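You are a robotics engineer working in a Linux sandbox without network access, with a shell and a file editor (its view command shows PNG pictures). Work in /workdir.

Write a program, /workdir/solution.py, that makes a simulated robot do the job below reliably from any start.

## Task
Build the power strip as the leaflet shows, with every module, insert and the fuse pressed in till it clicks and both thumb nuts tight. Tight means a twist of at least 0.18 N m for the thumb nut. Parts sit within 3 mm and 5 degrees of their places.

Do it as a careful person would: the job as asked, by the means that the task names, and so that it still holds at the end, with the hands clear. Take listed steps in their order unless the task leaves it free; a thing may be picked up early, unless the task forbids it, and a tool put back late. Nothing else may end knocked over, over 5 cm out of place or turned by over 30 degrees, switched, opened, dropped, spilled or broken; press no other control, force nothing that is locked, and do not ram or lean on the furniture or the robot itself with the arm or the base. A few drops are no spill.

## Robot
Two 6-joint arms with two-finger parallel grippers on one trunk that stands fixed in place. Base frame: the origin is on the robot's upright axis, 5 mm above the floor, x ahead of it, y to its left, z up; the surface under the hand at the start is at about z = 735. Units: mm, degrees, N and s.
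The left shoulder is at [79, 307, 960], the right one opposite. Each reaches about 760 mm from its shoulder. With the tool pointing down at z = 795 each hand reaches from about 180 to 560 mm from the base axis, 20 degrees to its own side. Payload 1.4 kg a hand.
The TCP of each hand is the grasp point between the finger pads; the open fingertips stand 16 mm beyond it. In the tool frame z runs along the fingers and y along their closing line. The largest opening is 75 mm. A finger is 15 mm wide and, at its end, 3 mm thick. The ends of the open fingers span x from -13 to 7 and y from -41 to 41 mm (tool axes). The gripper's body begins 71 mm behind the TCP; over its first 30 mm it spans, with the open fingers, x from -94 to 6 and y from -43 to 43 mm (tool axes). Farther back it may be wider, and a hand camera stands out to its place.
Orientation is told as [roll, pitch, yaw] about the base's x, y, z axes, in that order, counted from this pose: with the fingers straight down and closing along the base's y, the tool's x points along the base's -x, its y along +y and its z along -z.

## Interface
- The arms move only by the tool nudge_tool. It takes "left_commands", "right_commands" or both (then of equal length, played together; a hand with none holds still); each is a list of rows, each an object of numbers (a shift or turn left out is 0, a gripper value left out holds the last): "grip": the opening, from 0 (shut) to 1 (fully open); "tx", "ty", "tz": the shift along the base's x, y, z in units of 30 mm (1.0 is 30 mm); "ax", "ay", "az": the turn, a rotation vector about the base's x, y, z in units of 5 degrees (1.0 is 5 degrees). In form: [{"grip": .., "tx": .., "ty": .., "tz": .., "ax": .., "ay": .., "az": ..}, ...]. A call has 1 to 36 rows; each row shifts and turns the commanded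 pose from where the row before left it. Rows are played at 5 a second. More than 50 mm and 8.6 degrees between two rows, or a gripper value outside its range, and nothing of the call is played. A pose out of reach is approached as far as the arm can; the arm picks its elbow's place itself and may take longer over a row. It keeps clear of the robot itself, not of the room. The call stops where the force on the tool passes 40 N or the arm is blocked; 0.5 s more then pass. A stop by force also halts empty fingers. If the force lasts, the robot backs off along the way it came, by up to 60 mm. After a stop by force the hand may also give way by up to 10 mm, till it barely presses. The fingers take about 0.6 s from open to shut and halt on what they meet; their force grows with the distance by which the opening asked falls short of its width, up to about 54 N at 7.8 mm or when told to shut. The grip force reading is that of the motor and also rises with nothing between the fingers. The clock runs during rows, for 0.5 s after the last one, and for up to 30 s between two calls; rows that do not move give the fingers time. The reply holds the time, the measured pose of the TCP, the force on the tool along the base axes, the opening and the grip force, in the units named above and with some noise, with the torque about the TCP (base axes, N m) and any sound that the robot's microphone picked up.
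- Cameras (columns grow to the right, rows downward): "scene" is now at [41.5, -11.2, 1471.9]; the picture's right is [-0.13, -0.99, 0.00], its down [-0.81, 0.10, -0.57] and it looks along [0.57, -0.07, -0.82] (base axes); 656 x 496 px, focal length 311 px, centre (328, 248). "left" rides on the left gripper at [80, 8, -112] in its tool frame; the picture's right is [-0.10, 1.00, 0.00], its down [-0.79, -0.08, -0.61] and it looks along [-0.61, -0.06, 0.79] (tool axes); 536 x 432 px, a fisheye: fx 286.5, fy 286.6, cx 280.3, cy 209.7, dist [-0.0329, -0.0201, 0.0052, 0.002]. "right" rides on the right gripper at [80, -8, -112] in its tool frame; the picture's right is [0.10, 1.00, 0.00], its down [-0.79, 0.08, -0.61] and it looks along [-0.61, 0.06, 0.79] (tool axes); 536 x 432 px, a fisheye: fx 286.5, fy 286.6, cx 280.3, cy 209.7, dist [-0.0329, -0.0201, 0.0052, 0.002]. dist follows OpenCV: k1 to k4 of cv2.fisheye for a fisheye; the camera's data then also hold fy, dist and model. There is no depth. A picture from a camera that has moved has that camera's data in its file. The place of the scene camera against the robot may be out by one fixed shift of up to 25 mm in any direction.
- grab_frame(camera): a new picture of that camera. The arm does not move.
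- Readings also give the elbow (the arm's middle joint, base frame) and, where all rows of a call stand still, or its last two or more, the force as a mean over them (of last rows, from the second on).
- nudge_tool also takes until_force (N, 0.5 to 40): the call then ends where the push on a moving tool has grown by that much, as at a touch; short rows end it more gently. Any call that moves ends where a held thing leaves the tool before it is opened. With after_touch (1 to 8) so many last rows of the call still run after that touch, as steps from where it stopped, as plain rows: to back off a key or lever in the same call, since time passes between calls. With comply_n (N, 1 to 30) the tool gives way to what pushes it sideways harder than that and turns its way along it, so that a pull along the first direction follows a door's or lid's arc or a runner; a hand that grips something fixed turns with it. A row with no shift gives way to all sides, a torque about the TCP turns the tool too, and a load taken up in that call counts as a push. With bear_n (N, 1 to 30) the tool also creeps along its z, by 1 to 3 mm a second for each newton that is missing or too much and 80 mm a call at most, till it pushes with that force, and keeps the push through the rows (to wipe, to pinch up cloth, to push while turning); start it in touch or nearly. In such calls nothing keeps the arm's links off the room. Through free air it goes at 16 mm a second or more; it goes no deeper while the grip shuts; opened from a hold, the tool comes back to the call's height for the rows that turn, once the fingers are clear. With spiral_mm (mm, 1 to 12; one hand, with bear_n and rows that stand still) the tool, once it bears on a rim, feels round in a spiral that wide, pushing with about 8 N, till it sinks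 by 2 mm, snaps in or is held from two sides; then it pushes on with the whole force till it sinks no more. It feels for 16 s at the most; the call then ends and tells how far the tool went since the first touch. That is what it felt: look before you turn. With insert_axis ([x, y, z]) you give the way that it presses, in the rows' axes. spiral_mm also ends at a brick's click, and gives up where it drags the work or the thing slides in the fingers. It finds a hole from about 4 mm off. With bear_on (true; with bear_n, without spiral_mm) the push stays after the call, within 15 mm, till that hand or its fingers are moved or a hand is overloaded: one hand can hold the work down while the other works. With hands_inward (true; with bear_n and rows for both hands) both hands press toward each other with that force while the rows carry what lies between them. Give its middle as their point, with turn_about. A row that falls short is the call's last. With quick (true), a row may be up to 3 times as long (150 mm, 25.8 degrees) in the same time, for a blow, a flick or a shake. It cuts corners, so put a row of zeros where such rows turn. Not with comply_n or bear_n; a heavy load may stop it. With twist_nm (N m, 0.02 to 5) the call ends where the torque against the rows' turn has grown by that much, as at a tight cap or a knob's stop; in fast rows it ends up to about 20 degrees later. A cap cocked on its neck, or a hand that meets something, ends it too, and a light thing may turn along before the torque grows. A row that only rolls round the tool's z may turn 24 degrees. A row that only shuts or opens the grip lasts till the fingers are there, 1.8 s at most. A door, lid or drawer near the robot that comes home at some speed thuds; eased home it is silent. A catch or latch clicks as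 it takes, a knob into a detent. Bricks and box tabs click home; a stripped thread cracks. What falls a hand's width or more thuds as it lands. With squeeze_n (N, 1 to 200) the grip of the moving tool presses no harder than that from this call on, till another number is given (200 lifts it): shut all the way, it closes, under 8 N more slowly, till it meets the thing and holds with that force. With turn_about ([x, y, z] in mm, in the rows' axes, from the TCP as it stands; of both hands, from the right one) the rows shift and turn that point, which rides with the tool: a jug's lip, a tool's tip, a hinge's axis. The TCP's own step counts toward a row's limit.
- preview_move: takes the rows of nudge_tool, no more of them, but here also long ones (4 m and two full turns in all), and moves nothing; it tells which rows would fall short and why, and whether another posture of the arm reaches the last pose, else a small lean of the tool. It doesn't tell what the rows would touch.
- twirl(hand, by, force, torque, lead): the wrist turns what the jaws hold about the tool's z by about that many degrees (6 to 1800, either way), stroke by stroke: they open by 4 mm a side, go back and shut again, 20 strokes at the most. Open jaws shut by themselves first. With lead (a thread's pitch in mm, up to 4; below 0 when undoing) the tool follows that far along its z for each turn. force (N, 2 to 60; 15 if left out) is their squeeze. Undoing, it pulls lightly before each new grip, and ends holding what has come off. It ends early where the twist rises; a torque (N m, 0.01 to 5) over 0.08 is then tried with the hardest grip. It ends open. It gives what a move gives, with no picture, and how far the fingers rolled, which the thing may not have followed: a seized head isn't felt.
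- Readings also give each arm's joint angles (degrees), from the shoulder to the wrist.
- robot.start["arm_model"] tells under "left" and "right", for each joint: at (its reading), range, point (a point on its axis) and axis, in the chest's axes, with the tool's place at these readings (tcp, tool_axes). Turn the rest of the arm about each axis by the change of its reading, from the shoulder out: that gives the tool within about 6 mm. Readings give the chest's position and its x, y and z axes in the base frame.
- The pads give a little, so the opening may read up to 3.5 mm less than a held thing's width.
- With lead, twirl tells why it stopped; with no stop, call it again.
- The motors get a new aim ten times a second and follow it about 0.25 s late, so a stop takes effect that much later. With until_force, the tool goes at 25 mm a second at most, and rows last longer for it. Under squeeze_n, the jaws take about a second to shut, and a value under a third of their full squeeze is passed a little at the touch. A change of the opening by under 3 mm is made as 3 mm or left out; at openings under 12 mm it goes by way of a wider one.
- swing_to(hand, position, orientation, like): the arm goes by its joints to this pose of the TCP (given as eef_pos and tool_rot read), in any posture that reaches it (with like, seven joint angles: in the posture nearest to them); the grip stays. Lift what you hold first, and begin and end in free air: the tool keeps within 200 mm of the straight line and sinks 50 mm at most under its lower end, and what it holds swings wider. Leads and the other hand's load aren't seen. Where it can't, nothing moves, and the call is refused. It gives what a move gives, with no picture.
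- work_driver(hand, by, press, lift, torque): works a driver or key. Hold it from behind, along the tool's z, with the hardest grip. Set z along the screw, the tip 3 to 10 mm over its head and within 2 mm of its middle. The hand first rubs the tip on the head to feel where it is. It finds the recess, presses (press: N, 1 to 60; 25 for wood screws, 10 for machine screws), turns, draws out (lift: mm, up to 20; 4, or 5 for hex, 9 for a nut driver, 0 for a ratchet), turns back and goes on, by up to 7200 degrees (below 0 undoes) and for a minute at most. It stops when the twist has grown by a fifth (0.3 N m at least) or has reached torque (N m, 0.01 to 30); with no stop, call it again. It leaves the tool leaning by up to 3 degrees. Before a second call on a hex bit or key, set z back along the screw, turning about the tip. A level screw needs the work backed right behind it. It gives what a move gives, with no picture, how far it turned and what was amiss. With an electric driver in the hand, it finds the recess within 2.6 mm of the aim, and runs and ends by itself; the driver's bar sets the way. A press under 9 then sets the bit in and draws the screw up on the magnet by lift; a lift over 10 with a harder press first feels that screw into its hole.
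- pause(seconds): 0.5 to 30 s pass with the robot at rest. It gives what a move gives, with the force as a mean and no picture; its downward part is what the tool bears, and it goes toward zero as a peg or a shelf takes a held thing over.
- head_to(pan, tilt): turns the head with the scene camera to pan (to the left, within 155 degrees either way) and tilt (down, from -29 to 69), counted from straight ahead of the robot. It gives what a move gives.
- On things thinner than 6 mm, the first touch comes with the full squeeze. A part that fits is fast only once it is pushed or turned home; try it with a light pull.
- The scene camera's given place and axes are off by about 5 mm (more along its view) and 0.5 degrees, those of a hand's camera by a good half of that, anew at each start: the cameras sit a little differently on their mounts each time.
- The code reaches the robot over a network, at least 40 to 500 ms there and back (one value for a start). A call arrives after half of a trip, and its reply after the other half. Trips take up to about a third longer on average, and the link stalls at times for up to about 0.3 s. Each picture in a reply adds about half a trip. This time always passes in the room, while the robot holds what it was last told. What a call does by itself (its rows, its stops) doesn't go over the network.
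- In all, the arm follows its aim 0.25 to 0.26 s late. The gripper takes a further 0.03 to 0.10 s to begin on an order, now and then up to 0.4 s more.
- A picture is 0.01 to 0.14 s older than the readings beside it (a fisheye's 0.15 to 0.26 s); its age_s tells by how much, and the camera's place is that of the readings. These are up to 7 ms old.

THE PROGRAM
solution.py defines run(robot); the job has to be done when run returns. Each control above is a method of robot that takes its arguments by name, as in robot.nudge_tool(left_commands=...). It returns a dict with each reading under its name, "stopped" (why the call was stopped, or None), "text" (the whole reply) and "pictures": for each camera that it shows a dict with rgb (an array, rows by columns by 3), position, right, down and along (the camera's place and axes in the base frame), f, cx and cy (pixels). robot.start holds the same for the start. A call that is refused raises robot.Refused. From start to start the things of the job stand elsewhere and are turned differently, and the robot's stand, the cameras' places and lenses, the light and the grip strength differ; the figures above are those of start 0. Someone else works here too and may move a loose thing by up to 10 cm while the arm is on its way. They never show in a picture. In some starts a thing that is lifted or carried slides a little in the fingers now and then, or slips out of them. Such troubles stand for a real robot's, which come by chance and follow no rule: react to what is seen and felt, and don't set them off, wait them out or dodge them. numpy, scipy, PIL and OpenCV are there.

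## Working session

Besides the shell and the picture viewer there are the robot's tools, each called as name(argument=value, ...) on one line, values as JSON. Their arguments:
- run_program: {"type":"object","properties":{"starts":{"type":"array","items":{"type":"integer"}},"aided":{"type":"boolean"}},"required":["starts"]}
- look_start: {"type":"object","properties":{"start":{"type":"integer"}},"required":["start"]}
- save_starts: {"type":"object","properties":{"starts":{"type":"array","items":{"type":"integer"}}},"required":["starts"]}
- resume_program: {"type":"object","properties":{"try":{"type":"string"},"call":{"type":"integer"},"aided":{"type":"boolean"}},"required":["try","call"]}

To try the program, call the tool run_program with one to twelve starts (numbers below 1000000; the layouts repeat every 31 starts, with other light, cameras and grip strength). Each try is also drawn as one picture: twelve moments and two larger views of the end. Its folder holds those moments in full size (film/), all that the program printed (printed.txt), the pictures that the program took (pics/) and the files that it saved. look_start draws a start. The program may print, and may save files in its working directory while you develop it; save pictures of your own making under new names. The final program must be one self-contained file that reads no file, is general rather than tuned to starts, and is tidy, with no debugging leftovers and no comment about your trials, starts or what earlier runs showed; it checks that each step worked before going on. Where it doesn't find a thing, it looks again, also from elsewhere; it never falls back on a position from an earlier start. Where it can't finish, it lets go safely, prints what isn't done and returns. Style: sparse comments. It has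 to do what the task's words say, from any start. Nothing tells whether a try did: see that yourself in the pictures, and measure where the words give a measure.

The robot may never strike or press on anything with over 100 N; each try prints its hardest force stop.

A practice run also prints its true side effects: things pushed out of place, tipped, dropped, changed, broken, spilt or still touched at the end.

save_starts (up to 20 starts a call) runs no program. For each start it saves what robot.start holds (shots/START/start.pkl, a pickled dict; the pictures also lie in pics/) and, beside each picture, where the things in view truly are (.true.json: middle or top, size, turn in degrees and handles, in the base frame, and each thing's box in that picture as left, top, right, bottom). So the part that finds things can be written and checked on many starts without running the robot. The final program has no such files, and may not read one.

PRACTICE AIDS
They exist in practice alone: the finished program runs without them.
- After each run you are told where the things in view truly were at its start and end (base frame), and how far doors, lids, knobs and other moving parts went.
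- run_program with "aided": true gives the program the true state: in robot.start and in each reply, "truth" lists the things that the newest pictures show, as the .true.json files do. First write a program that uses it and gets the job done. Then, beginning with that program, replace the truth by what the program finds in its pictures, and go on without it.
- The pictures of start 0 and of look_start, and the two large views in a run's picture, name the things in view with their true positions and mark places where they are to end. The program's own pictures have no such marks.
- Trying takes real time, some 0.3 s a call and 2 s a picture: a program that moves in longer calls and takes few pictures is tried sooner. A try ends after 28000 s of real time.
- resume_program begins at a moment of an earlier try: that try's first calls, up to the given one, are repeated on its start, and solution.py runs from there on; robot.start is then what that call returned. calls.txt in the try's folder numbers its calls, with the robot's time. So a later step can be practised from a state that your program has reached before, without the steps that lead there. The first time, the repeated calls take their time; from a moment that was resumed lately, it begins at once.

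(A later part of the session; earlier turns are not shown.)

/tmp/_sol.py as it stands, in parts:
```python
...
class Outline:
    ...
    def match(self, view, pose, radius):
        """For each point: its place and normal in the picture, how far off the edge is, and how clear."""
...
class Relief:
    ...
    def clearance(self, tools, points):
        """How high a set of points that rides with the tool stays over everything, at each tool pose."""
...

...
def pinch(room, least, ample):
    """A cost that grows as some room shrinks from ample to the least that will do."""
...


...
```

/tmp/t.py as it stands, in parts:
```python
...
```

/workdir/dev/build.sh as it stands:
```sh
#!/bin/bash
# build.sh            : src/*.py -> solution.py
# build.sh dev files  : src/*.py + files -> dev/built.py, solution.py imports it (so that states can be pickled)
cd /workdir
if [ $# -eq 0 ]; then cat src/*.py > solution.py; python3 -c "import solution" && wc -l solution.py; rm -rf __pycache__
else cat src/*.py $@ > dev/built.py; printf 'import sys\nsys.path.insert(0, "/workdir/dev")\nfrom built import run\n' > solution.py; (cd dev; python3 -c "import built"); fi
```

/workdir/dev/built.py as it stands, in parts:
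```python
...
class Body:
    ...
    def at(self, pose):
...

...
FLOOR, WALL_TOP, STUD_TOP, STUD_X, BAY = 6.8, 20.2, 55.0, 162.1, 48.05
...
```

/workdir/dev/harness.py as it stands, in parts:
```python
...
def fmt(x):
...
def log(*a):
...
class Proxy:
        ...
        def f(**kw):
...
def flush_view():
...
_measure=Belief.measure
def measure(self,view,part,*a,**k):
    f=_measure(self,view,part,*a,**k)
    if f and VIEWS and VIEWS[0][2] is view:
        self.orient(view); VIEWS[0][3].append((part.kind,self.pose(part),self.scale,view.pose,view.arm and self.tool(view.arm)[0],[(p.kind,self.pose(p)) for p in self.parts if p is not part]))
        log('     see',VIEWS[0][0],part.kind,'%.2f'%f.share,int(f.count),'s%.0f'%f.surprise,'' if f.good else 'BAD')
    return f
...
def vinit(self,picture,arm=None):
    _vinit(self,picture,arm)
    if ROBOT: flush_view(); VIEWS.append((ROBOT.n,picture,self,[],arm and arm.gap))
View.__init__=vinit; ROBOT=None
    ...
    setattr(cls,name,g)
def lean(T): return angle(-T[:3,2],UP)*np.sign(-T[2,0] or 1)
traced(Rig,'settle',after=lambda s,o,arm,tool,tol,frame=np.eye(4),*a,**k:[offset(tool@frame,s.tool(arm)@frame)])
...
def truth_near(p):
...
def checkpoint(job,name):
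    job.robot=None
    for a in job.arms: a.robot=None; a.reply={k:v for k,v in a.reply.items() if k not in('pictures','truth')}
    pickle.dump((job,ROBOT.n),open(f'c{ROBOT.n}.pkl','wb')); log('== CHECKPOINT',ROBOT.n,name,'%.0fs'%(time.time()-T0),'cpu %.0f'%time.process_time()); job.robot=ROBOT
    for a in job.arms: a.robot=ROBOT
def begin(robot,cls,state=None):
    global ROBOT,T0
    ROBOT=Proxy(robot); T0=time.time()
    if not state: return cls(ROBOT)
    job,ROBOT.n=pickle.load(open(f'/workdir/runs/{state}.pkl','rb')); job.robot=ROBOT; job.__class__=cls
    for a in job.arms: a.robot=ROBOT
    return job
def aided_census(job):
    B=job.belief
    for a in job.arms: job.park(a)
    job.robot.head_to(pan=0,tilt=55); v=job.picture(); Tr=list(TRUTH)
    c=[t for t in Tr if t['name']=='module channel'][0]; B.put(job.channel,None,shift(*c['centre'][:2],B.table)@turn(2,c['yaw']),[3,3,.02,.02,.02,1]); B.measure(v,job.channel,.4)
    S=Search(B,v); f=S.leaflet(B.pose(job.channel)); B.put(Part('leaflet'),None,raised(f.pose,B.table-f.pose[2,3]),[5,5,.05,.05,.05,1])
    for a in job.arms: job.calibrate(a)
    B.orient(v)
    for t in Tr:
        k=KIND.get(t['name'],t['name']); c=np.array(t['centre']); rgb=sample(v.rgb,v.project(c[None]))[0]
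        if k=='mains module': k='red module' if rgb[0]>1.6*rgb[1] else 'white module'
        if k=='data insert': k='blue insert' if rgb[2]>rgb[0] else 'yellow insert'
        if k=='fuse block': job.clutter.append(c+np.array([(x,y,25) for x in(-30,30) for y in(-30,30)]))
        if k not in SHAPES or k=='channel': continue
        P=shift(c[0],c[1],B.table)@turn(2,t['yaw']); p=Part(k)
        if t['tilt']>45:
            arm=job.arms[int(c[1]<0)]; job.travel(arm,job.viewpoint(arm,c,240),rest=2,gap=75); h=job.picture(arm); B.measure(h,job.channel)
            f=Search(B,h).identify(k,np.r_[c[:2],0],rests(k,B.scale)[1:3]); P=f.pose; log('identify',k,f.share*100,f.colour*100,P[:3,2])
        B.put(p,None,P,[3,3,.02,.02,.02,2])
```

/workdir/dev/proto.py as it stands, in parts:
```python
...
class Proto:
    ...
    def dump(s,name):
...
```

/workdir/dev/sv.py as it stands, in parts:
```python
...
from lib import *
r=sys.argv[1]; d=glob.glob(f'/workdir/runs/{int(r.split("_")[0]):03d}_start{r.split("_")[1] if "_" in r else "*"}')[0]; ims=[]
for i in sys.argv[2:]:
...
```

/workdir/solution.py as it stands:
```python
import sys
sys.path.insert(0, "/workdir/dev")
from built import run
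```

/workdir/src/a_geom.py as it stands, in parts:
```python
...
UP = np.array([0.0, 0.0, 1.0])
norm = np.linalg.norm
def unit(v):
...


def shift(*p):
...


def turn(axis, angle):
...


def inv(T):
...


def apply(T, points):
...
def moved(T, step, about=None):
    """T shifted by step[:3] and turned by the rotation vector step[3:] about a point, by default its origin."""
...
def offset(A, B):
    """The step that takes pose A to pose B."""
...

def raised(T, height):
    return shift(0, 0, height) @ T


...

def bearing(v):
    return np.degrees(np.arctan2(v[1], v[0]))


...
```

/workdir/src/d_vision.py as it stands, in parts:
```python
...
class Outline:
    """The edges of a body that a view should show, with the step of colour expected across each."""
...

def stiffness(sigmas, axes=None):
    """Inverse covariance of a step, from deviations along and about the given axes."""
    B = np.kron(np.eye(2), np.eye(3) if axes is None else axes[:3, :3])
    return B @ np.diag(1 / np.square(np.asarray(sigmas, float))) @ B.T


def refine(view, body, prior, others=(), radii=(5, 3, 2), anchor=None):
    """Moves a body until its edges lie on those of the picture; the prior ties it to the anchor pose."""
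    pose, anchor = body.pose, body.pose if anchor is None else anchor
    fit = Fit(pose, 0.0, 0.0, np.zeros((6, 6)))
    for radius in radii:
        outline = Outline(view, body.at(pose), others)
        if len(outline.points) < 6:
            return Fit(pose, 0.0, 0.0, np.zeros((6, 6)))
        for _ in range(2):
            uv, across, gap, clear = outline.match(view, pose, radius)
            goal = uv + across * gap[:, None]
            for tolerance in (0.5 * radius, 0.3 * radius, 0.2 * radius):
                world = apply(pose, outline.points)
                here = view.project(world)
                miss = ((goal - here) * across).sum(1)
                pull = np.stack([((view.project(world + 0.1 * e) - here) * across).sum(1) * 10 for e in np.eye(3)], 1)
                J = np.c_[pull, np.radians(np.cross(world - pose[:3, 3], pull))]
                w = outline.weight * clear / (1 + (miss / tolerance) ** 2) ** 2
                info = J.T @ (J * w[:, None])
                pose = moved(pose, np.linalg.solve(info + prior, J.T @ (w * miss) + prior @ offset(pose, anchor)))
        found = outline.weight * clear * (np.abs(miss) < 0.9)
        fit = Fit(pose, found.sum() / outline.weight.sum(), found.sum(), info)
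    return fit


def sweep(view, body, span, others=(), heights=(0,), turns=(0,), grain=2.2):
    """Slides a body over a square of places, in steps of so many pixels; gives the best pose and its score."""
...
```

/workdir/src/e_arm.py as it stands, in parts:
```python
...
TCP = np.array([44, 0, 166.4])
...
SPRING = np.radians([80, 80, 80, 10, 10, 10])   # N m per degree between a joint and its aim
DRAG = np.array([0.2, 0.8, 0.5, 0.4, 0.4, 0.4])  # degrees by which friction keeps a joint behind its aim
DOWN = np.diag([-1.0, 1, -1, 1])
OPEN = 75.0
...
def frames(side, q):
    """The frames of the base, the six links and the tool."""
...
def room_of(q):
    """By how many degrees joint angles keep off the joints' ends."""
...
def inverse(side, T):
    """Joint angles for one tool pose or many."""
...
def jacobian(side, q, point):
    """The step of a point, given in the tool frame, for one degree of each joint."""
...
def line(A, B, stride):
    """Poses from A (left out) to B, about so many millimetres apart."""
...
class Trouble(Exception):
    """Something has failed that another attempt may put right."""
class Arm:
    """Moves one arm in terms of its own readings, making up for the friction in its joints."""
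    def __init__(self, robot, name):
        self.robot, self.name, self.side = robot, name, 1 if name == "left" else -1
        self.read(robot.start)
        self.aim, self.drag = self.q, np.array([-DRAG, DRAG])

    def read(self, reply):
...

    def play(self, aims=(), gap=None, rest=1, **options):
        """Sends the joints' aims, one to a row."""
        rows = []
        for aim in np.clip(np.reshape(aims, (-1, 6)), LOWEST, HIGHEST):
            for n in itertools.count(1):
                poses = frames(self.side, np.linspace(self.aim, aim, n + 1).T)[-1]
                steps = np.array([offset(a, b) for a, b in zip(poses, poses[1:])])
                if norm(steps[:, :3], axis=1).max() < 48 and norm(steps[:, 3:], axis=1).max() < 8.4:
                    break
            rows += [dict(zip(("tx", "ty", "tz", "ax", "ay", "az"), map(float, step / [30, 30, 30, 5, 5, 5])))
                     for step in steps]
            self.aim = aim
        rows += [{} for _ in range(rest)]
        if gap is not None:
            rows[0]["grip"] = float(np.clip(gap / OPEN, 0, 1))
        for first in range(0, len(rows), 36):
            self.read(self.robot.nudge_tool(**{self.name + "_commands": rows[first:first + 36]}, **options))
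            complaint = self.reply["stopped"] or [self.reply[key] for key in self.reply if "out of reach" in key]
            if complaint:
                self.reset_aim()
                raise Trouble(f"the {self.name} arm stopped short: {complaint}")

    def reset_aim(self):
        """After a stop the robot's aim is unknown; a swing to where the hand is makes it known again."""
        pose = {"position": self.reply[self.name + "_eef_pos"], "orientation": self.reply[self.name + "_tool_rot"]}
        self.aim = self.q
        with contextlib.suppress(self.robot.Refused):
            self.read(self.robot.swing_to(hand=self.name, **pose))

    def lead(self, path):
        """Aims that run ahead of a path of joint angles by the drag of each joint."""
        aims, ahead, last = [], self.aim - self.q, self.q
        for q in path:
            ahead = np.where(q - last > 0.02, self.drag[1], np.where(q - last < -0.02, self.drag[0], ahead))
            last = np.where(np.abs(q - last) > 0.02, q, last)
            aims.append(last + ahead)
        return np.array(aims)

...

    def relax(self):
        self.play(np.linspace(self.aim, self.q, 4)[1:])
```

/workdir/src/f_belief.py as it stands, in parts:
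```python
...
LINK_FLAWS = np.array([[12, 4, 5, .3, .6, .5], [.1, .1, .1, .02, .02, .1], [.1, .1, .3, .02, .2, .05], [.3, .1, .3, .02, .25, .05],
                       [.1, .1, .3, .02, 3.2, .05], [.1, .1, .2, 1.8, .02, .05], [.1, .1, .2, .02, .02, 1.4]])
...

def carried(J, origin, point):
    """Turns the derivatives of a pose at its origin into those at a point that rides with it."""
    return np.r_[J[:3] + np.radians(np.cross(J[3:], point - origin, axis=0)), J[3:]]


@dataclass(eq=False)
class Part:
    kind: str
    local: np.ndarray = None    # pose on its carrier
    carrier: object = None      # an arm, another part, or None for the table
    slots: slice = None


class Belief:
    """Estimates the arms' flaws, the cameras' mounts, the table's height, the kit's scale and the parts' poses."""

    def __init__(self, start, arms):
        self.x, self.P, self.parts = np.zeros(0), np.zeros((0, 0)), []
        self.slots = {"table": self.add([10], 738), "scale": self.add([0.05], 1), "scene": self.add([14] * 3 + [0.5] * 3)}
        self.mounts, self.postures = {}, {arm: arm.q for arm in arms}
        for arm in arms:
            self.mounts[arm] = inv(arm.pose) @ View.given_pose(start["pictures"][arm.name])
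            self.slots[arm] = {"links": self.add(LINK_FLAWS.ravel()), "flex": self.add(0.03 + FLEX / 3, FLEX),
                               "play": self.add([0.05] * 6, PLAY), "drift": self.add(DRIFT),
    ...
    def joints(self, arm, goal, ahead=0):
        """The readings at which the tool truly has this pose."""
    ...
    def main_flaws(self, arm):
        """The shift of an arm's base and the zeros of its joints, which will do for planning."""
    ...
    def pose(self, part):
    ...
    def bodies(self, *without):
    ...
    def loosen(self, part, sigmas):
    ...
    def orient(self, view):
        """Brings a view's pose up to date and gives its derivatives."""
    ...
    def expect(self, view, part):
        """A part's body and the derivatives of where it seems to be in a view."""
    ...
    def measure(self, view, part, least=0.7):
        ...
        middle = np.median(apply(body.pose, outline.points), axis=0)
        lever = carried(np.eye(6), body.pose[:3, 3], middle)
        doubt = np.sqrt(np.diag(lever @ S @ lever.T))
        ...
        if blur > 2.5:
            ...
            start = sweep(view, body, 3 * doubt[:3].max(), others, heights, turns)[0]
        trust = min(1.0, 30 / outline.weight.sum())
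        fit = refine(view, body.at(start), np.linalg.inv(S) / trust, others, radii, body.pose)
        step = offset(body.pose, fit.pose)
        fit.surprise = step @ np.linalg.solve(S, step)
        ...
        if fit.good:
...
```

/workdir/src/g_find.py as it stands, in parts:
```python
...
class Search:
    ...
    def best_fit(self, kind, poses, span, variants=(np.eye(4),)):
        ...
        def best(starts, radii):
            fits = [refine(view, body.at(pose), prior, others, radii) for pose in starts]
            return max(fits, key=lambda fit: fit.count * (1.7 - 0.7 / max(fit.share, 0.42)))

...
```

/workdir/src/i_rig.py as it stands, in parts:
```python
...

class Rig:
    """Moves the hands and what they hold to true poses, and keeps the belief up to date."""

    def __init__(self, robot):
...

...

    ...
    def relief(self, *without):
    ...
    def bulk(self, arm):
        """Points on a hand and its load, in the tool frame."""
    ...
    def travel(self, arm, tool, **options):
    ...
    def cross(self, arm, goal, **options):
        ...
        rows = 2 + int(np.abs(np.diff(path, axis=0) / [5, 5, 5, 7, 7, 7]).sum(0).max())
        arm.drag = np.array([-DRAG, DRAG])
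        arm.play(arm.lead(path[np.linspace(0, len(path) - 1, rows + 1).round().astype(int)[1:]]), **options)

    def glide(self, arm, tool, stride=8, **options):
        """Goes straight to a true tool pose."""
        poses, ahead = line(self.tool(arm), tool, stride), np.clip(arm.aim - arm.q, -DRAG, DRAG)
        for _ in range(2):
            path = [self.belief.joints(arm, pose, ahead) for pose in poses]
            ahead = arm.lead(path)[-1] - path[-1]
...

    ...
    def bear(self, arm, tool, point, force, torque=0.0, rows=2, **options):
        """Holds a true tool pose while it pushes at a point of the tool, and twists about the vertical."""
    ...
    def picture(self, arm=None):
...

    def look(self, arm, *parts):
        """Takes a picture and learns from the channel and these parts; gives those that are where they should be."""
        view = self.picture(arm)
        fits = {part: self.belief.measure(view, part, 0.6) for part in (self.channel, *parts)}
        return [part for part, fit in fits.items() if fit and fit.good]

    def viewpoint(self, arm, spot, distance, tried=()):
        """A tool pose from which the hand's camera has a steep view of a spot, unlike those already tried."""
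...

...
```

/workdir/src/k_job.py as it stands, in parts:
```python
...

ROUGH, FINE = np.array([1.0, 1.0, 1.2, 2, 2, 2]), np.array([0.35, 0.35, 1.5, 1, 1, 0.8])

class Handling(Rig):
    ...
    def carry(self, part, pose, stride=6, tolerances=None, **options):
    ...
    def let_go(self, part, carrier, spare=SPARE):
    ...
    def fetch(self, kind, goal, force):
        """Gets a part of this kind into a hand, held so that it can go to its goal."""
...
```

run_program(starts=[2], aided=true)

```text
start 2: the program ran to its end; ended at 390 s after 129 calls; force stops 0; side effects: none; picture: runs/019_start2/film.png
truly, at the start (base frame, mm): module channel middle [435.0, -65.0, 763.0], turned -92.0 degrees; end block middle [237.0, -70.0, 750.0], turned -121.0 degrees; end block middle [520.0, -215.0, 750.0], turned 8.0 degrees; strip cover middle [334.0, -71.0, 745.0], turned -92.0 degrees; fuse module middle [379.0, -460.0, 753.0], turned 89.0 degrees; mains module middle [416.0, 206.0, 753.0], turned 113.0 degrees; mains module middle [381.0, -365.0, 753.0], turned -127.0 degrees; mains module middle [574.0, -387.0, 753.0], turned -44.0 degrees; charger module middle [498.0, 366.0, 753.0], turned 141.0 degrees; data module middle [389.0, 335.0, 753.0], turned -58.0 degrees; data insert middle [520.0, 107.0, 741.0], turned -79.0 degrees; data insert middle [601.0, 238.0, 741.0], turned 22.0 degrees; fuse carrier middle [239.0, -279.0, 742.0], turned 123.0 degrees; thumb nut middle [513.0, -74.0, 741.0], turned 145.0 degrees; thumb nut middle [250.0, -221.0, 741.0], turned -104.0 degrees; fuse block middle [287.0, -398.0, 744.0], turned -93.0 degrees
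truly, at the end (base frame, mm): module channel middle [435.0, -65.0, 763.0], turned -92.0 degrees; end block middle [237.0, -70.0, 750.0], turned -121.0 degrees; end block middle [520.0, -215.0, 750.0], turned 8.0 degrees; strip cover middle [334.0, -71.0, 745.0], turned -92.0 degrees; fuse module middle [379.0, -460.0, 753.0], turned 89.0 degrees; mains module middle [416.0, 206.0, 753.0], turned 113.0 degrees; mains module middle [381.0, -365.0, 753.0], turned -127.0 degrees; mains module middle [574.0, -387.0, 753.0], turned -44.0 degrees; charger module middle [498.0, 366.0, 753.0], turned 141.0 degrees; data module middle [389.0, 335.0, 753.0], turned -58.0 degrees; data insert middle [520.0, 107.0, 741.0], turned -79.0 degrees; data insert middle [601.0, 238.0, 741.0], turned 22.0 degrees; fuse carrier middle [239.0, -279.0, 742.0], turned 123.0 degrees; thumb nut middle [513.0, -74.0, 741.0], turned 145.0 degrees; thumb nut middle [250.0, -221.0, 741.0], turned -104.0 degrees; power strip leaflet middle [659.0, -77.0, 866.0], turned -93.0 degrees
```

```bash
cd /workdir && python3 /tmp/t.py 19
```

```text
swing   [ 0.32  0.91 -0.79  0.59  0.5   0.51] [0.06 0.28 0.42 0.31 0.09 0.12] [0.41 0.26 0.37 0.11 0.17 0.15] 0.8
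    J3 [-0.06 -1.06 -0.74 -1.35 -0.42 -0.65 -0.83 -0.61 -1.21 -1.13 -1.33 -0.11] J6 [0.62 0.44 0.64 0.56 0.25 0.42 0.54 0.48 0.51 0.34 0.59 0.7 ]
swing2  [ 0.3   0.88 -0.76  0.56  0.45  0.47] [0.04 0.23 0.35 0.26 0.08 0.17] [0.36 0.24 0.42 0.09 0.16 0.15] 0.8
    J3 [-0.83  0.03 -0.64 -1.36 -0.6  -0.95 -0.79 -0.83 -0.46 -0.52 -0.98 -1.18] J6 [0.46 0.62 0.46 0.69 0.32 0.5  0.69 0.36 0.63 0.1  0.31 0.48]
whole   [ 0.32  0.86 -0.72  0.65  0.5   0.48] [0.08 0.19 0.27 0.47 0.15 0.14] [1.5  0.53 0.26 0.18 0.44 0.15] 0.8
    J3 [-0.57 -0.32 -0.97 -0.8  -1.15 -0.59 -0.41 -0.92] J6 [0.25 0.39 0.58 0.42 0.61 0.35 0.7  0.56]
whole2  [ 0.29  0.91 -0.87  0.83  0.45  0.48] [0.09 0.19 0.35 0.48 0.09 0.13] [2.14 0.56 0.51 0.17 0.48 0.12] 0.9
    J3 [-1.12 -0.97 -0.61 -0.68 -1.65 -0.7  -0.69 -0.51] J6 [0.37 0.63 0.32 0.48 0.37 0.65 0.63 0.39]
t.045   [ 1.39  3.99 -3.36  0.55  0.59  1.38] [0.51 1.5  1.48 0.06 0.02 0.51] [5.06 4.48 4.28 0.01 0.01 0.  ] 7.8
     [-4.96 -7.78 11.39  0.67 -1.2   0.02] [ -9.82 -12.64  16.25   0.67  -1.2    0.02] [-14.68 -17.5   21.11   0.67  -1.2    0.02]
t.14    [ 1.06  3.78 -4.09  0.81  0.3   1.13] [0.38 1.7  2.18 0.55 0.05 0.45] [5.09 3.84 3.4  0.03 0.12 0.08] 7.8
     [-6.44 -7.76  9.27  0.32 -0.39  0.15] [-10.46 -11.68  13.39   0.32  -0.39   0.15] [-13.48 -15.4   18.51   0.34  -0.67   0.04]
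r.02    [ 0.21  0.42  0.    0.21  0.07 -0.43] [0.04 0.16 0.15 0.07 0.07 0.15] [0.74 0.41 0.75 0.08 0.18 0.14] 7.8
     [ 1.42 -0.7   3.41  0.17 -0.75 -0.76] [ 1.72 -1.2   2.71  0.17 -0.6  -0.61] [-0.38 -1.8   0.81 -0.06 -0.07 -0.75]
r.07    [ 0.24 -0.51  0.22 -0.09 -0.05 -0.54] [0.05 0.43 0.24 0.11 0.11 0.13] [1.12 0.42 3.05 0.14 0.51 0.12] 7.8
     [-1.38 -2.6  -2.89 -0.29  0.52 -1.  ] [ 0.62 -1.4  -4.39 -0.14  0.72 -0.84] [-1.18 -1.8  -5.39 -0.21  0.79 -0.89]
fine    [ 0.42  0.82 -0.67  0.35  0.36  0.42] [0.06 0.1  0.17 0.09 0.03 0.04] [0.29 0.51 0.3  0.03 0.04 0.05] 0.8
[[   0    0    0    0    7    7    7    8   12   12   12   12   12   12   12   17   16   16   16   16   16   16   19   19   19   19   23   20   21   21]
 [   0    0    0    0   13   13   13   24   44   44   44   44   44   44   44   61   60   60   60   60   60   60   81   81   81   81   87   89   89   89]
 [   0    0    0    0  -20  -20  -20  -37  -69  -69  -69  -69  -69  -69  -69  -90  -90  -90  -90  -90  -90  -90 -120 -120 -120 -120 -155 -156 -157 -157]
 [   0    0    0    0   14   14   14   20   31   31   31   31   31   31   31   35   37   37   37   37   37   37   44   44   44   44   59   66   66   66]
 [   0    0    0    0    7    7    7    7    7    7    7    7    7    7    7    8    8    8    8    8    8    8    8    8    8    8    9    2    2    2]
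 [   0    0    0    0    7    7    7    8   12   12   12   12   12   12   12   26   16   16   16   16   16   16   29   29   29   29   34   30   31   31]]
```

```bash
cd /workdir
python3 - <<'EOF'
p='/workdir/src/e_arm.py'; s=open(p).read()
s=s.replace("DRAG = np.array([0.2, 0.8, 0.5, 0.4, 0.4, 0.4])","DRAG = np.array([0.42, 0.8, 0.45, 0.35, 0.5, 0.5])")
s=s.replace("        self.aim, self.drag = self.q, np.array([-DRAG, DRAG])\n","        self.aim = self.q\n")
s=s.replace("""                poses = frames(self.side, np.linspace(self.aim, aim, n + 1).T)[-1]
""","""                poses = frames(self.side, np.linspace(self.aim, aim, n + 1).T)[-1]
                poses[:, :3, 3] = poses[:, :3, 3].round(1)   # the robot takes shifts in tenths of a millimetre
""")
a=s.index("    def lead"); b=s.index("    def relax")
s=s[:a]+'''    def follow(self, path, **options):
        """Goes along joint angles, of which the first are the present ones, with each aim ahead by its joint's drag."""
        self.play(path[1:] + DRAG * np.tanh(25 * len(path) * np.diff(path, axis=0)), **options)

'''+s[b:]
s=s.replace("def play(self, aims=(), gap=None, rest=1,","def play(self, aims=(), gap=None, rest=0,")
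open(p,'w').write(s)

p='/workdir/src/i_rig.py'; s=open(p).read()
a=s.index("SUBSETS"); b=s.index("\n\nclass Rig")
s=s[:a]+"RUN_UP = np.array([0.2, 0.55, 0.7, -0.7, 0.35, 0.35])    # degrees that each joint has to slide to arrive exactly\n"+s[b:]
s=s.replace("""        arm.drag = np.array([-DRAG, DRAG])
        arm.play(arm.lead(path[np.linspace(0, len(path) - 1, rows + 1).round().astype(int)[1:]]), **options)
""","""        arm.follow(path[np.linspace(0, len(path) - 1, rows + 1).round().astype(int)], **options)
""")
a=s.index("        poses, ahead = line("); b=s.index("    def bear")
s=s[:a]+'''        here = self.tool(arm)
        arm.follow(np.array([self.belief.joints(arm, pose) for pose in (here, *line(here, tool, stride))]), **options)

    def settle(self, arm, tool, tolerances, frame=np.eye(4), tries=5):
        """Comes onto a pose with a short run-up, again and again till a frame on the tool is within these tolerances."""
        goal, drag = self.belief.joints(arm, tool), DRAG * np.sign(RUN_UP)
        aim = goal + drag
        for n in range(tries):
            if (np.abs(offset(self.tool(arm) @ frame, tool @ frame)) < tolerances).all():
                return
            arm.play([aim - RUN_UP - 2 * drag] * 2 + [aim - RUN_UP, aim])
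            aim = aim + (goal - self.belief.joints(arm, self.tool(arm))) / (1.3 + n / 2)

'''+s[b:]
a=s.index("    def look"); b=s.index("    def viewpoint")
s=s[:a]+'''    def look(self, arm, *parts):
        """Takes a picture and learns from the channel and these parts; gives those that are where they should be."""
        view = self.picture(arm)
        self.belief.anchor(view, self.channel)
        return [part for part in parts if self.belief.measure(view, part, 0.6).good]

'''+s[b:]
a=s.index("    def viewpoint")
s=s[:a]+'''    def viewpoint(self, arm, points, distance, tried=()):
        """A tool pose with a steep view of some points, unlike those already tried."""
        tools = np.array([turn(2, yaw) @ turn(1, tilt) @ turn(0, roll) @ DOWN for yaw in range(-180, 180, 15)
                          for tilt in range(-60, 41, 10) for roll in (-20, 0, 20)])
        eye, sight = self.belief.mounts[arm][:3, 3], unit([-0.3, 0, 1])
        (base, zeros), middle = self.belief.main_flaws(arm), np.mean(points, axis=0)
        tools = shift(middle) @ tools @ shift(-eye - distance * sight)
        q, rays = inverse(arm.side, inv(base) @ tools) - zeros, (points - middle) @ tools[:, :3, :3] + distance * sight
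        hidden = (np.abs(rays[..., :2] / rays[..., 2:] + [0.28, 0]) > [0.3, 0.75]).any(-1).mean(1)
        cost = 8 * (1 + tools[:, 2, :3] @ sight) + 3 * hidden + (np.abs(q - arm.q).max(1) + np.abs(q[:, 4:]).sum(1)) / 300
        cost += pinch(room_of(q), 1, 6) + pinch(self.relief().clearance(tools, self.bulk(arm)), 5, 30)
        for other in tried:
            cost += 2 * np.exp(np.einsum("iab,ab->i", tools[:, :3, :3], other[:3, :3]) - 3) ** 3
        if cost.min() == np.inf:
            raise Trouble(f"the {arm.name} hand can't look at {np.round(middle)}")
        return tools[cost.argmin()]

    def calibrate(self, arm):
        """Learns an arm's flaws by looking at the whole channel, then at its nearer half, from several sides."""
        tried, found = [], 0
        while found < 7:
            if len(tried) > found + 5:
                raise Trouble(f"the {arm.name} hand doesn't see the channel")
            channel = self.belief.pose(self.channel)
            along = np.linspace(-190 if found < 3 else 0, 190, 7) * np.sign(channel[1, 0]) * arm.side
            tried.append(self.viewpoint(arm, apply(channel, np.outer(along, [1, 0, 0])), 330 - 15 * found, tried))
            self.travel(arm, tried[-1], gap=OPEN - 8 * found, rest=2)
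            view = self.picture(arm)
            self.belief.measure(view, Part("fingers", np.eye(4), arm), 0.7)
            found += self.belief.anchor(view, self.channel, 0.84)


'''
open(p,'w').write(s)

p='/workdir/src/f_belief.py'; s=open(p).read()
a=s.index("    def measure")
s=s[:a]+'''    def measure(self, view, part, least):
        """Fits a part where it is expected and, if this share of its edges is there, learns from the fit."""
        body, H = self.expect(view, part)
        S = H @ self.P @ H.T + np.diag([0.05] * 3 + [0.02] * 3) ** 2
        fit = locate(view, body, S, self.bodies(part))
        step = offset(body.pose, fit.pose)
        fit.good = fit.share >= least and step @ np.linalg.solve(S, step) < 40
        if fit.good:
            link = self.P @ H.T
            self.x += link @ np.linalg.solve(S, step)
            self.P -= link @ np.linalg.solve(np.eye(6) + fit.info @ S, fit.info) @ link.T
            self.P = (self.P + self.P.T) / 2
            for each in self.parts:
                each.local, self.x[each.slots] = moved(each.local, self.x[each.slots]), 0
        return fit

    def anchor(self, view, channel, least=0.75):
        """Learns from the channel; if it doesn't fit, doubts its place and the arm's flaws and tries again."""
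        fit, before = self.measure(view, channel, least), self.P.copy()
        if not fit.good and fit.expected > 150:
            links = self.slots[view.arm]["links"]
            self.P[links, links] += np.diag(LINK_FLAWS.ravel() / 4) ** 2
            self.loosen(channel, [2, 2, 0, 0, 0, 0.7])
            fit = self.measure(view, channel, least)
            self.P = self.P if fit.good else before
        return fit.good


'''
open(p,'w').write(s)

p='/workdir/src/d_vision.py'; s=open(p).read()
a=s.index("@dataclass\nclass Fit"); b=s.index("def stiffness")
s=s[:a]+'''@dataclass
class Fit:
    pose: np.ndarray
    expected: float = 0.0       # how many edge points should show
    count: float = 0.0          # how many were found
    info: np.ndarray = None     # inverse covariance of a step of the pose, from the picture alone
    good: bool = False

    @property
    def share(self):
        return self.count / max(self.expected, 12)

    @property
    def merit(self):
        return self.count - 0.7 * (self.expected - self.count)


'''+s[b:]
s=s.replace("    fit = Fit(pose, 0.0, 0.0, np.zeros((6, 6)))\n","    fit = Fit(pose)\n").replace("return Fit(pose, 0.0, 0.0, np.zeros((6, 6)))","return Fit(pose)")
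s=s.replace("        for _ in range(2):\n            uv, across, gap, clear","        trust = min(1.0, 30 / outline.weight.sum())\n        for _ in range(2):\n            uv, across, gap, clear")
s=s.replace("w = outline.weight * clear / (1","w = trust * outline.weight * clear / (1")
s=s.replace("""        found = outline.weight * clear * (np.abs(miss) < 0.9)
        fit = Fit(pose, found.sum() / outline.weight.sum(), found.sum(), info)
""","""        fit = Fit(pose, outline.weight.sum(), outline.weight @ (clear * (np.abs(miss) < 0.9)), info)
""")
s+='''def locate(view, body, spread, others):
    """The best fit of a body whose pose is known with this covariance."""
    outline = Outline(view, body, others)
    if outline.weight.sum() < 8:
        return Fit(body.pose)
    middle = np.median(apply(body.pose, outline.points), axis=0)
    lever = carried(np.eye(6), body.pose[:3, 3], middle)
    doubt = np.sqrt(np.diag(lever @ spread @ lever.T))
    pixels = doubt[:3].max() * view.focal[0] / norm(middle - view.eye)

    def from_(start, radii):
        return refine(view, body.at(start), np.linalg.inv(spread), others, radii, body.pose)

    fits = [from_(body.pose, (5, 3, 2) if pixels > 1.2 else (3, 2))]
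    if pixels > 2.5 and fits[0].share < 0.9:
        heights, turns = (np.array([0, -1.5, 1.5])[:1 + 2 * (d > small)] * d for d, small in ((doubt[2], 4), (doubt[5], 1)))
        fits.append(from_(sweep(view, body, 3 * doubt[:3].max(), others, heights, turns)[0], (7, 5, 3, 2)))
        for hop in np.random.default_rng(0).multivariate_normal(np.zeros(6), spread, 2 + 4 * (pixels > 6)):
            best = max(fits, key=lambda fit: fit.merit)
            fits.append(from_(moved(best.pose, hop * min(3 / pixels, 0.7)), (7, 4, 3, 2)))
    return max(fits, key=lambda fit: fit.merit)


'''
open(p,'w').write(s)
p='/workdir/src/f_belief.py'; s=open(p).read()
a=s.index("def carried"); b=s.index("@dataclass(eq=False)"); c=s[a:b]; s=s[:a]+s[b:]; open(p,'w').write(s)
p='/workdir/src/a_geom.py'; s=open(p).read(); s=s.replace("def raised",c+"def raised"); open(p,'w').write(s)
p='/workdir/src/g_find.py'; s=open(p).read(); s=s.replace("key=lambda fit: fit.count * (1.7 - 0.7 / max(fit.share, 0.42))","key=lambda fit: fit.merit"); open(p,'w').write(s)

p='/workdir/dev/harness.py'; s=open(p).read()
s=s.replace("if f and VIEWS","if f.expected and VIEWS").replace("'s%.0f'%f.surprise,","fmt(offset(P0,inv(view.pose)@self.pose(part))[:3]),").replace("    f=_measure(self","    self.orient(view); P0=inv(view.pose)@self.pose(part); f=_measure(self")
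s=s.replace("job.viewpoint(arm,c,240)","job.viewpoint(arm,c[None],240)")
s=s.replace("def lean(T)","""_play=Arm.play; MOVES=[]
def play(self,*a,**k):
    q0=self.q; _play(self,*a,**k); MOVES.append((ROBOT.n,self.side,sys._getframe(2).f_code.co_name if sys._getframe(1).f_code.co_name=='follow' else sys._getframe(1).f_code.co_name,q0,self.q,self.aim,self.reply[self.name+'_force'],self.reply[self.name+'_ft_torque'],self.gap))
Arm.play=play
def lean(T)""").replace("    job.robot=None\n","    job.robot=None; pickle.dump(MOVES,open('moves.pkl','wb'))\n")
open(p,'w').write(s)
EOF
cat >> src/k_job.py <<'EOF'
class Fitting(Handling):
    def height(self, part, goal):
        return self.belief.pose(part)[2, 3] - goal[2, 3]

    def enter(self, part, goal, mouth, inside, pecks=25):
        """Pecks round a rim, so high above its goal, till the held part sinks to the height that counts as inside."""
        arm, rim, dice = part.carrier, mouth, np.random.default_rng(0)
        for n in range(pecks):
            aside = shift(*dice.normal(0, min(0.06 * n, 0.8), 2), 0)
            tool = aside @ raised(goal, rim) @ inv(part.local)
            q = self.belief.joints(arm, tool)
            dip = np.eye(6)[1] / -jacobian(arm.side, q, part.local[:3, 3])[2, 1]
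            self.settle(arm, self.belief.tool(arm, q - 2 * dip)[0], FINE, part.local, 4)
            arm.follow(self.belief.joints(arm, self.tool(arm)) + np.outer([0, 0.5, 3, 8], dip))
            self.note("dip", part, goal)
            if inside < self.height(part, goal) < rim - 2.5:
                self.carry(part, raised(goal, inside - 6), 4)
                self.note("down", part, goal)
            if self.height(part, goal) < inside:
                return
            rim = min(self.height(part, goal), mouth + 1.5)
        raise Trouble(f"the {part.kind} doesn't find its way in")

    def note(self, *a):
        pass


EOF
cat > dev/e5.py <<'EOF'
def state(job,tag,part,goal): log('  ',ROBOT.n,tag,offset(np.eye(4),inv(goal)@job.belief.pose(part)),part.carrier.heard if isinstance(part.carrier,Arm) else '')
Fitting.note=state
def put_in(job,kind,host,x,z,mouth,inside,forces,plan_h=0,spare=8):
    B=job.belief; seat=lambda:B.pose(host)@shift(np.array([x,0,z])*B.scale)
    part,twin=job.fetch(kind,raised(seat(),plan_h),max(forces)); arm=part.carrier; goal=lambda:seat()@twin; refs=[p for p in(host,part) if p is not job.channel]
    job.travel(arm,raised(goal(),mouth+30)@inv(part.local),rest=2); job.look(arm,*refs)
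    job.carry(part,raised(goal(),mouth+8),6,rest=2); job.look(arm,*refs)
    job.enter(part,goal(),mouth,inside)
    for F in forces:
        h=(B.pose(part)-goal())[2,3]; job.bear(arm,raised(goal(),h)@inv(part.local),part.local[:3,3],-F*UP); state(job,f'F{F}',part,goal())
        if arm.heard: break
    arm.play(rest=1); job.look(arm,*refs); state(job,'seen',part,goal()); arm.relax(); state(job,'relaxed',part,goal())
    job.let_go(part,host,spare); job.look(arm,*refs); state(job,'released',part,goal()); log(truth_near(B.pose(part)[:3,3]+15*UP))
    checkpoint(job,kind); return part
FS=(4,8,12,16,20,24,28)
def run(robot):
    job=begin(robot,Fitting)
    try:
        aided_census(job); checkpoint(job,'census')
        for i,k in enumerate(('fuse module','white module','red module','white module','charger','data module')):
            put_in(job,k,job.channel,(i-2.5)*BAY,FLOOR,39 if i else 14.5,8,FS)
    except Exception: log(traceback.format_exc())
    flush_view()
EOF
sed -i 's/FINE = np.array(\[1.0, 1.0, 1.2, 2, 2, 2\]), np.array(\[0.35, 0.35, 1.5, 1, 1, 0.8\])/FINE = np.array([1.0, 1.0, 1.2, 2, 2, 2]), np.array([0.45, 0.45, 1.0, 1, 1, 0.8])/' src/k_job.py
dev/build.sh dev/harness.py dev/e5.py
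```

```text
(no output)
```

run_program(starts=[2], aided=true)

```text
start 2: the program ran to its end; ended at 112 s after 38 calls; force stops 0; side effects: none; picture: runs/020_start2/film.png
truly, at the start (base frame, mm): module channel middle [435.0, -65.0, 763.0], turned -92.0 degrees; end block middle [237.0, -70.0, 750.0], turned -121.0 degrees; end block middle [520.0, -215.0, 750.0], turned 8.0 degrees; strip cover middle [334.0, -71.0, 745.0], turned -92.0 degrees; fuse module middle [379.0, -460.0, 753.0], turned 89.0 degrees; mains module middle [416.0, 206.0, 753.0], turned 113.0 degrees; mains module middle [381.0, -365.0, 753.0], turned -127.0 degrees; mains module middle [574.0, -387.0, 753.0], turned -44.0 degrees; charger module middle [498.0, 366.0, 753.0], turned 141.0 degrees; data module middle [389.0, 335.0, 753.0], turned -58.0 degrees; data insert middle [520.0, 107.0, 741.0], turned -79.0 degrees; data insert middle [601.0, 238.0, 741.0], turned 22.0 degrees; fuse carrier middle [239.0, -279.0, 742.0], turned 123.0 degrees; thumb nut middle [513.0, -74.0, 741.0], turned 145.0 degrees; thumb nut middle [250.0, -221.0, 741.0], turned -104.0 degrees; fuse block middle [287.0, -398.0, 744.0], turned -93.0 degrees
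truly, at the end (base frame, mm): module channel middle [435.0, -65.0, 763.0], turned -92.0 degrees; end block middle [237.0, -70.0, 750.0], turned -121.0 degrees; end block middle [520.0, -215.0, 750.0], turned 8.0 degrees; strip cover middle [334.0, -71.0, 745.0], turned -92.0 degrees; fuse module middle [379.0, -460.0, 753.0], turned 89.0 degrees; mains module middle [416.0, 206.0, 753.0], turned 113.0 degrees; mains module middle [381.0, -365.0, 753.0], turned -127.0 degrees; mains module middle [574.0, -387.0, 753.0], turned -44.0 degrees; charger module middle [498.0, 366.0, 753.0], turned 141.0 degrees; data module middle [389.0, 335.0, 753.0], turned -58.0 degrees; data insert middle [520.0, 107.0, 741.0], turned -79.0 degrees; data insert middle [601.0, 238.0, 741.0], turned 22.0 degrees; fuse carrier middle [239.0, -279.0, 742.0], turned 123.0 degrees; thumb nut middle [513.0, -74.0, 741.0], turned 145.0 degrees; thumb nut middle [250.0, -221.0, 741.0], turned -104.0 degrees; power strip leaflet middle [659.0, -77.0, 866.0], turned -93.0 degrees
```

```bash
cd /workdir && cut -c1-150 runs/020_start2/log.txt | sed 's/^ *//' | head -130; wc -l runs/020_start2/log.txt
```

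```text
see 4 channel 0.80 182 [-2.8 -6.6 -8.3] 
see 6 fingers 0.99 158 [1.3 -1.5 -1.9] 
see 6 channel 0.92 777 [-22.4 -13.3 3.7] 
see 9 fingers 0.98 145 [-0.0 0.1 -0.1] 
see 9 channel 0.95 1207 [1.6 -12.8 1.9] 
see 11 fingers 0.97 146 [0.0 -0.0 0.1] 
see 11 channel 0.90 1519 [0.8 3.3 -2.1] 
see 13 fingers 0.93 116 [-0.0 0.0 -0.0] 
see 13 channel 0.03 16 [0.0 0.0 0.0] BAD
see 13 channel 0.94 507 [-5.0 3.8 3.8] 
see 16 fingers 0.79 96 [-0.0 0.0 -0.0] 
see 16 channel 0.94 724 [-1.9 1.4 1.7] 
see 18 fingers 0.74 85 [0.0 -0.0 -0.0] 
see 18 channel 0.89 904 [-2.8 -1.7 4.2] 
see 20 fingers 0.92 144 [-0.0 -0.0 -0.0] 
see 20 channel 0.84 1430 [0.0 0.0 0.0] BAD
see 20 channel 0.94 1597 [-1.0 -1.5 -2.0] 
see 23 fingers 0.90 143 [-0.6 0.6 -2.4] 
see 23 channel 0.94 1144 [15.7 7.3 5.5] 
see 25 fingers 0.96 146 [-0.0 0.1 -0.2] 
see 25 channel 0.65 1031 [0.0 0.0 0.0] BAD
see 25 channel 0.93 1405 [7.1 7.2 7.1] 
see 27 fingers 0.94 150 [0.0 0.0 0.0] 
see 27 channel 0.80 1234 [0.0 0.0 0.0] BAD
see 27 channel 0.91 1406 [2.0 10.5 -2.9] 
see 29 fingers 0.93 105 [0.0 0.0 -0.0] 
see 29 channel 0.91 684 [0.2 -1.4 0.0] 
see 31 fingers 0.71 77 [-0.0 -0.0 -0.0] 
see 31 channel 0.92 836 [-2.5 1.5 -2.0] 
see 33 fingers 0.60 72 [0.0 0.0 0.0] BAD
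see 33 channel 0.84 805 [0.0 0.0 0.0] BAD
see 33 channel 0.94 875 [-0.6 -4.3 -2.0] 
see 35 fingers 0.92 73 [-0.0 -0.0 0.0] 
see 35 channel 0.93 755 [0.1 -0.4 0.1] 
Traceback (most recent call last):
File "/workdir/dev/built.py", line 1477, in run
aided_census(job); checkpoint(job,'census')
~~~~~~~~~~~~^^^^^
File "/workdir/dev/built.py", line 1456, in aided_census
arm=job.arms[int(c[1]<0)]; job.travel(arm,job.viewpoint(arm,c[None],240),rest=2,gap=75); h=job.picture(arm); B.measure(h,job.channel)
~~~~~~~~~^^^^^^^^^^^^^^^
File "/workdir/dev/built.py", line 1397, in measure
self.orient(view); P0=inv(view.pose)@self.pose(part); f=_measure(self,view,part,*a,**k)
~~~~~~~~^^^^^^^^^^^^^^^^^^^^^^^
TypeError: Belief.measure() missing 1 required positional argument: 'least'

46 runs/020_start2/log.txt
```

```bash
cd /workdir && sed -i 's/B.measure(h,job.channel)/B.anchor(h,job.channel)/; s/VIEWS.append((ROBOT.n,picture,self,\[\],arm and arm.gap))/VIEWS.append((ROBOT.n,{**picture,"arm":arm and (arm.name,arm.q,arm.aim)},self,[],arm and arm.gap))/' dev/harness.py && sed -i "s/^    if not state: return cls(ROBOT)/    if not state: pickle.dump({**robot.start,'pictures':{k:{**p,'rgb':None} for k,p in robot.start['pictures'].items()}},open('start.pkl','wb')); return cls(ROBOT)/" dev/harness.py && dev/build.sh dev/harness.py dev/e5.py
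cat > dev/lg.py <<'EOF'
# lg.py RUN[_S] [from [to]] : compact log
import sys,glob,re
r=sys.argv[1]; d=glob.glob(f'/workdir/runs/{int(r.split("_")[0]):03d}_start{r.split("_")[1] if "_" in r else "*"}')[0]
lo,hi=(list(map(int,sys.argv[2:4]))+[0,10**9][len(sys.argv[2:4]):]); n=0; out=''
for l in open(d+'/log.txt'):
    l=l.strip(); m=re.match(r'(?:see |== CHECKPOINT |!call )?(\d+) ',l); n=int(m[1]) if m else n
    if not lo<=n<=hi or re.match(r'[~^]+$',l): continue
    if l.startswith('see'):
        if 'fingers' in l: continue
        l=re.sub(r'see (\d+) (\w\w\w)[a-z ]*',r'@\1 \2 ',l); l=re.sub(r' \[(-?0\.[0-3] ?){3}\]','',l)
    l=l.replace('-0.0','0').replace(' 0.0',' 0').replace('[0.0','[0'); l=re.sub(r'(?<![\d])0\.','.',l)
    out+=('\n' if ' take ' in l and 'at [' in l or l.startswith(('==','File','Trace','TROUBLE')) else ' | ')+l[:260]
print(out)
EOF
```

```text
(no output)
```

run_program(starts=[2], aided=true)

```text
start 2: the program ran to its end; ended at 405 s after 232 calls; force stops 0; side effects: strip white0 is still touched; picture: runs/021_start2/film.png
truly, at the start (base frame, mm): module channel middle [435.0, -65.0, 763.0], turned -92.0 degrees; end block middle [237.0, -70.0, 750.0], turned -121.0 degrees; end block middle [520.0, -215.0, 750.0], turned 8.0 degrees; strip cover middle [334.0, -71.0, 745.0], turned -92.0 degrees; fuse module middle [379.0, -460.0, 753.0], turned 89.0 degrees; mains module middle [416.0, 206.0, 753.0], turned 113.0 degrees; mains module middle [381.0, -365.0, 753.0], turned -127.0 degrees; mains module middle [574.0, -387.0, 753.0], turned -44.0 degrees; charger module middle [498.0, 366.0, 753.0], turned 141.0 degrees; data module middle [389.0, 335.0, 753.0], turned -58.0 degrees; data insert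 middle [520.0, 107.0, 741.0], turned -79.0 degrees; data insert middle [601.0, 238.0, 741.0], turned 22.0 degrees; fuse carrier middle [239.0, -279.0, 742.0], turned 123.0 degrees; thumb nut middle [513.0, -74.0, 741.0], turned 145.0 degrees; thumb nut middle [250.0, -221.0, 741.0], turned -104.0 degrees; fuse block middle [287.0, -398.0, 744.0], turned -93.0 degrees
truly, at the end (base frame, mm): module channel middle [435.0, -65.0, 763.0], turned -92.0 degrees; end block middle [237.0, -70.0, 750.0], turned -121.0 degrees; end block middle [520.0, -215.0, 750.0], turned 8.0 degrees; strip cover middle [334.0, -71.0, 745.0], turned -92.0 degrees; fuse module middle [440.0, 64.0, 760.0], turned -92.0 degrees; mains module middle [438.0, 13.0, 772.0], turned 88.0 degrees; mains module middle [381.0, -365.0, 753.0], turned -127.0 degrees; mains module middle [574.0, -387.0, 753.0], turned -44.0 degrees; data insert middle [520.0, 107.0, 741.0], turned -79.0 degrees; fuse carrier middle [239.0, -279.0, 742.0], turned 123.0 degrees; thumb nut middle [513.0, -74.0, 741.0], turned 145.0 degrees; thumb nut middle [250.0, -221.0, 741.0], turned -104.0 degrees; power strip leaflet middle [659.0, -77.0, 866.0], turned -93.0 degrees; fuse block middle [287.0, -398.0, 744.0], turned -93.0 degrees; visiting cards middle [283.0, -598.0, 744.0], turned 3.0 degrees; paper clips middle [418.0, -609.0, 744.0], turned -13.0 degrees
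```

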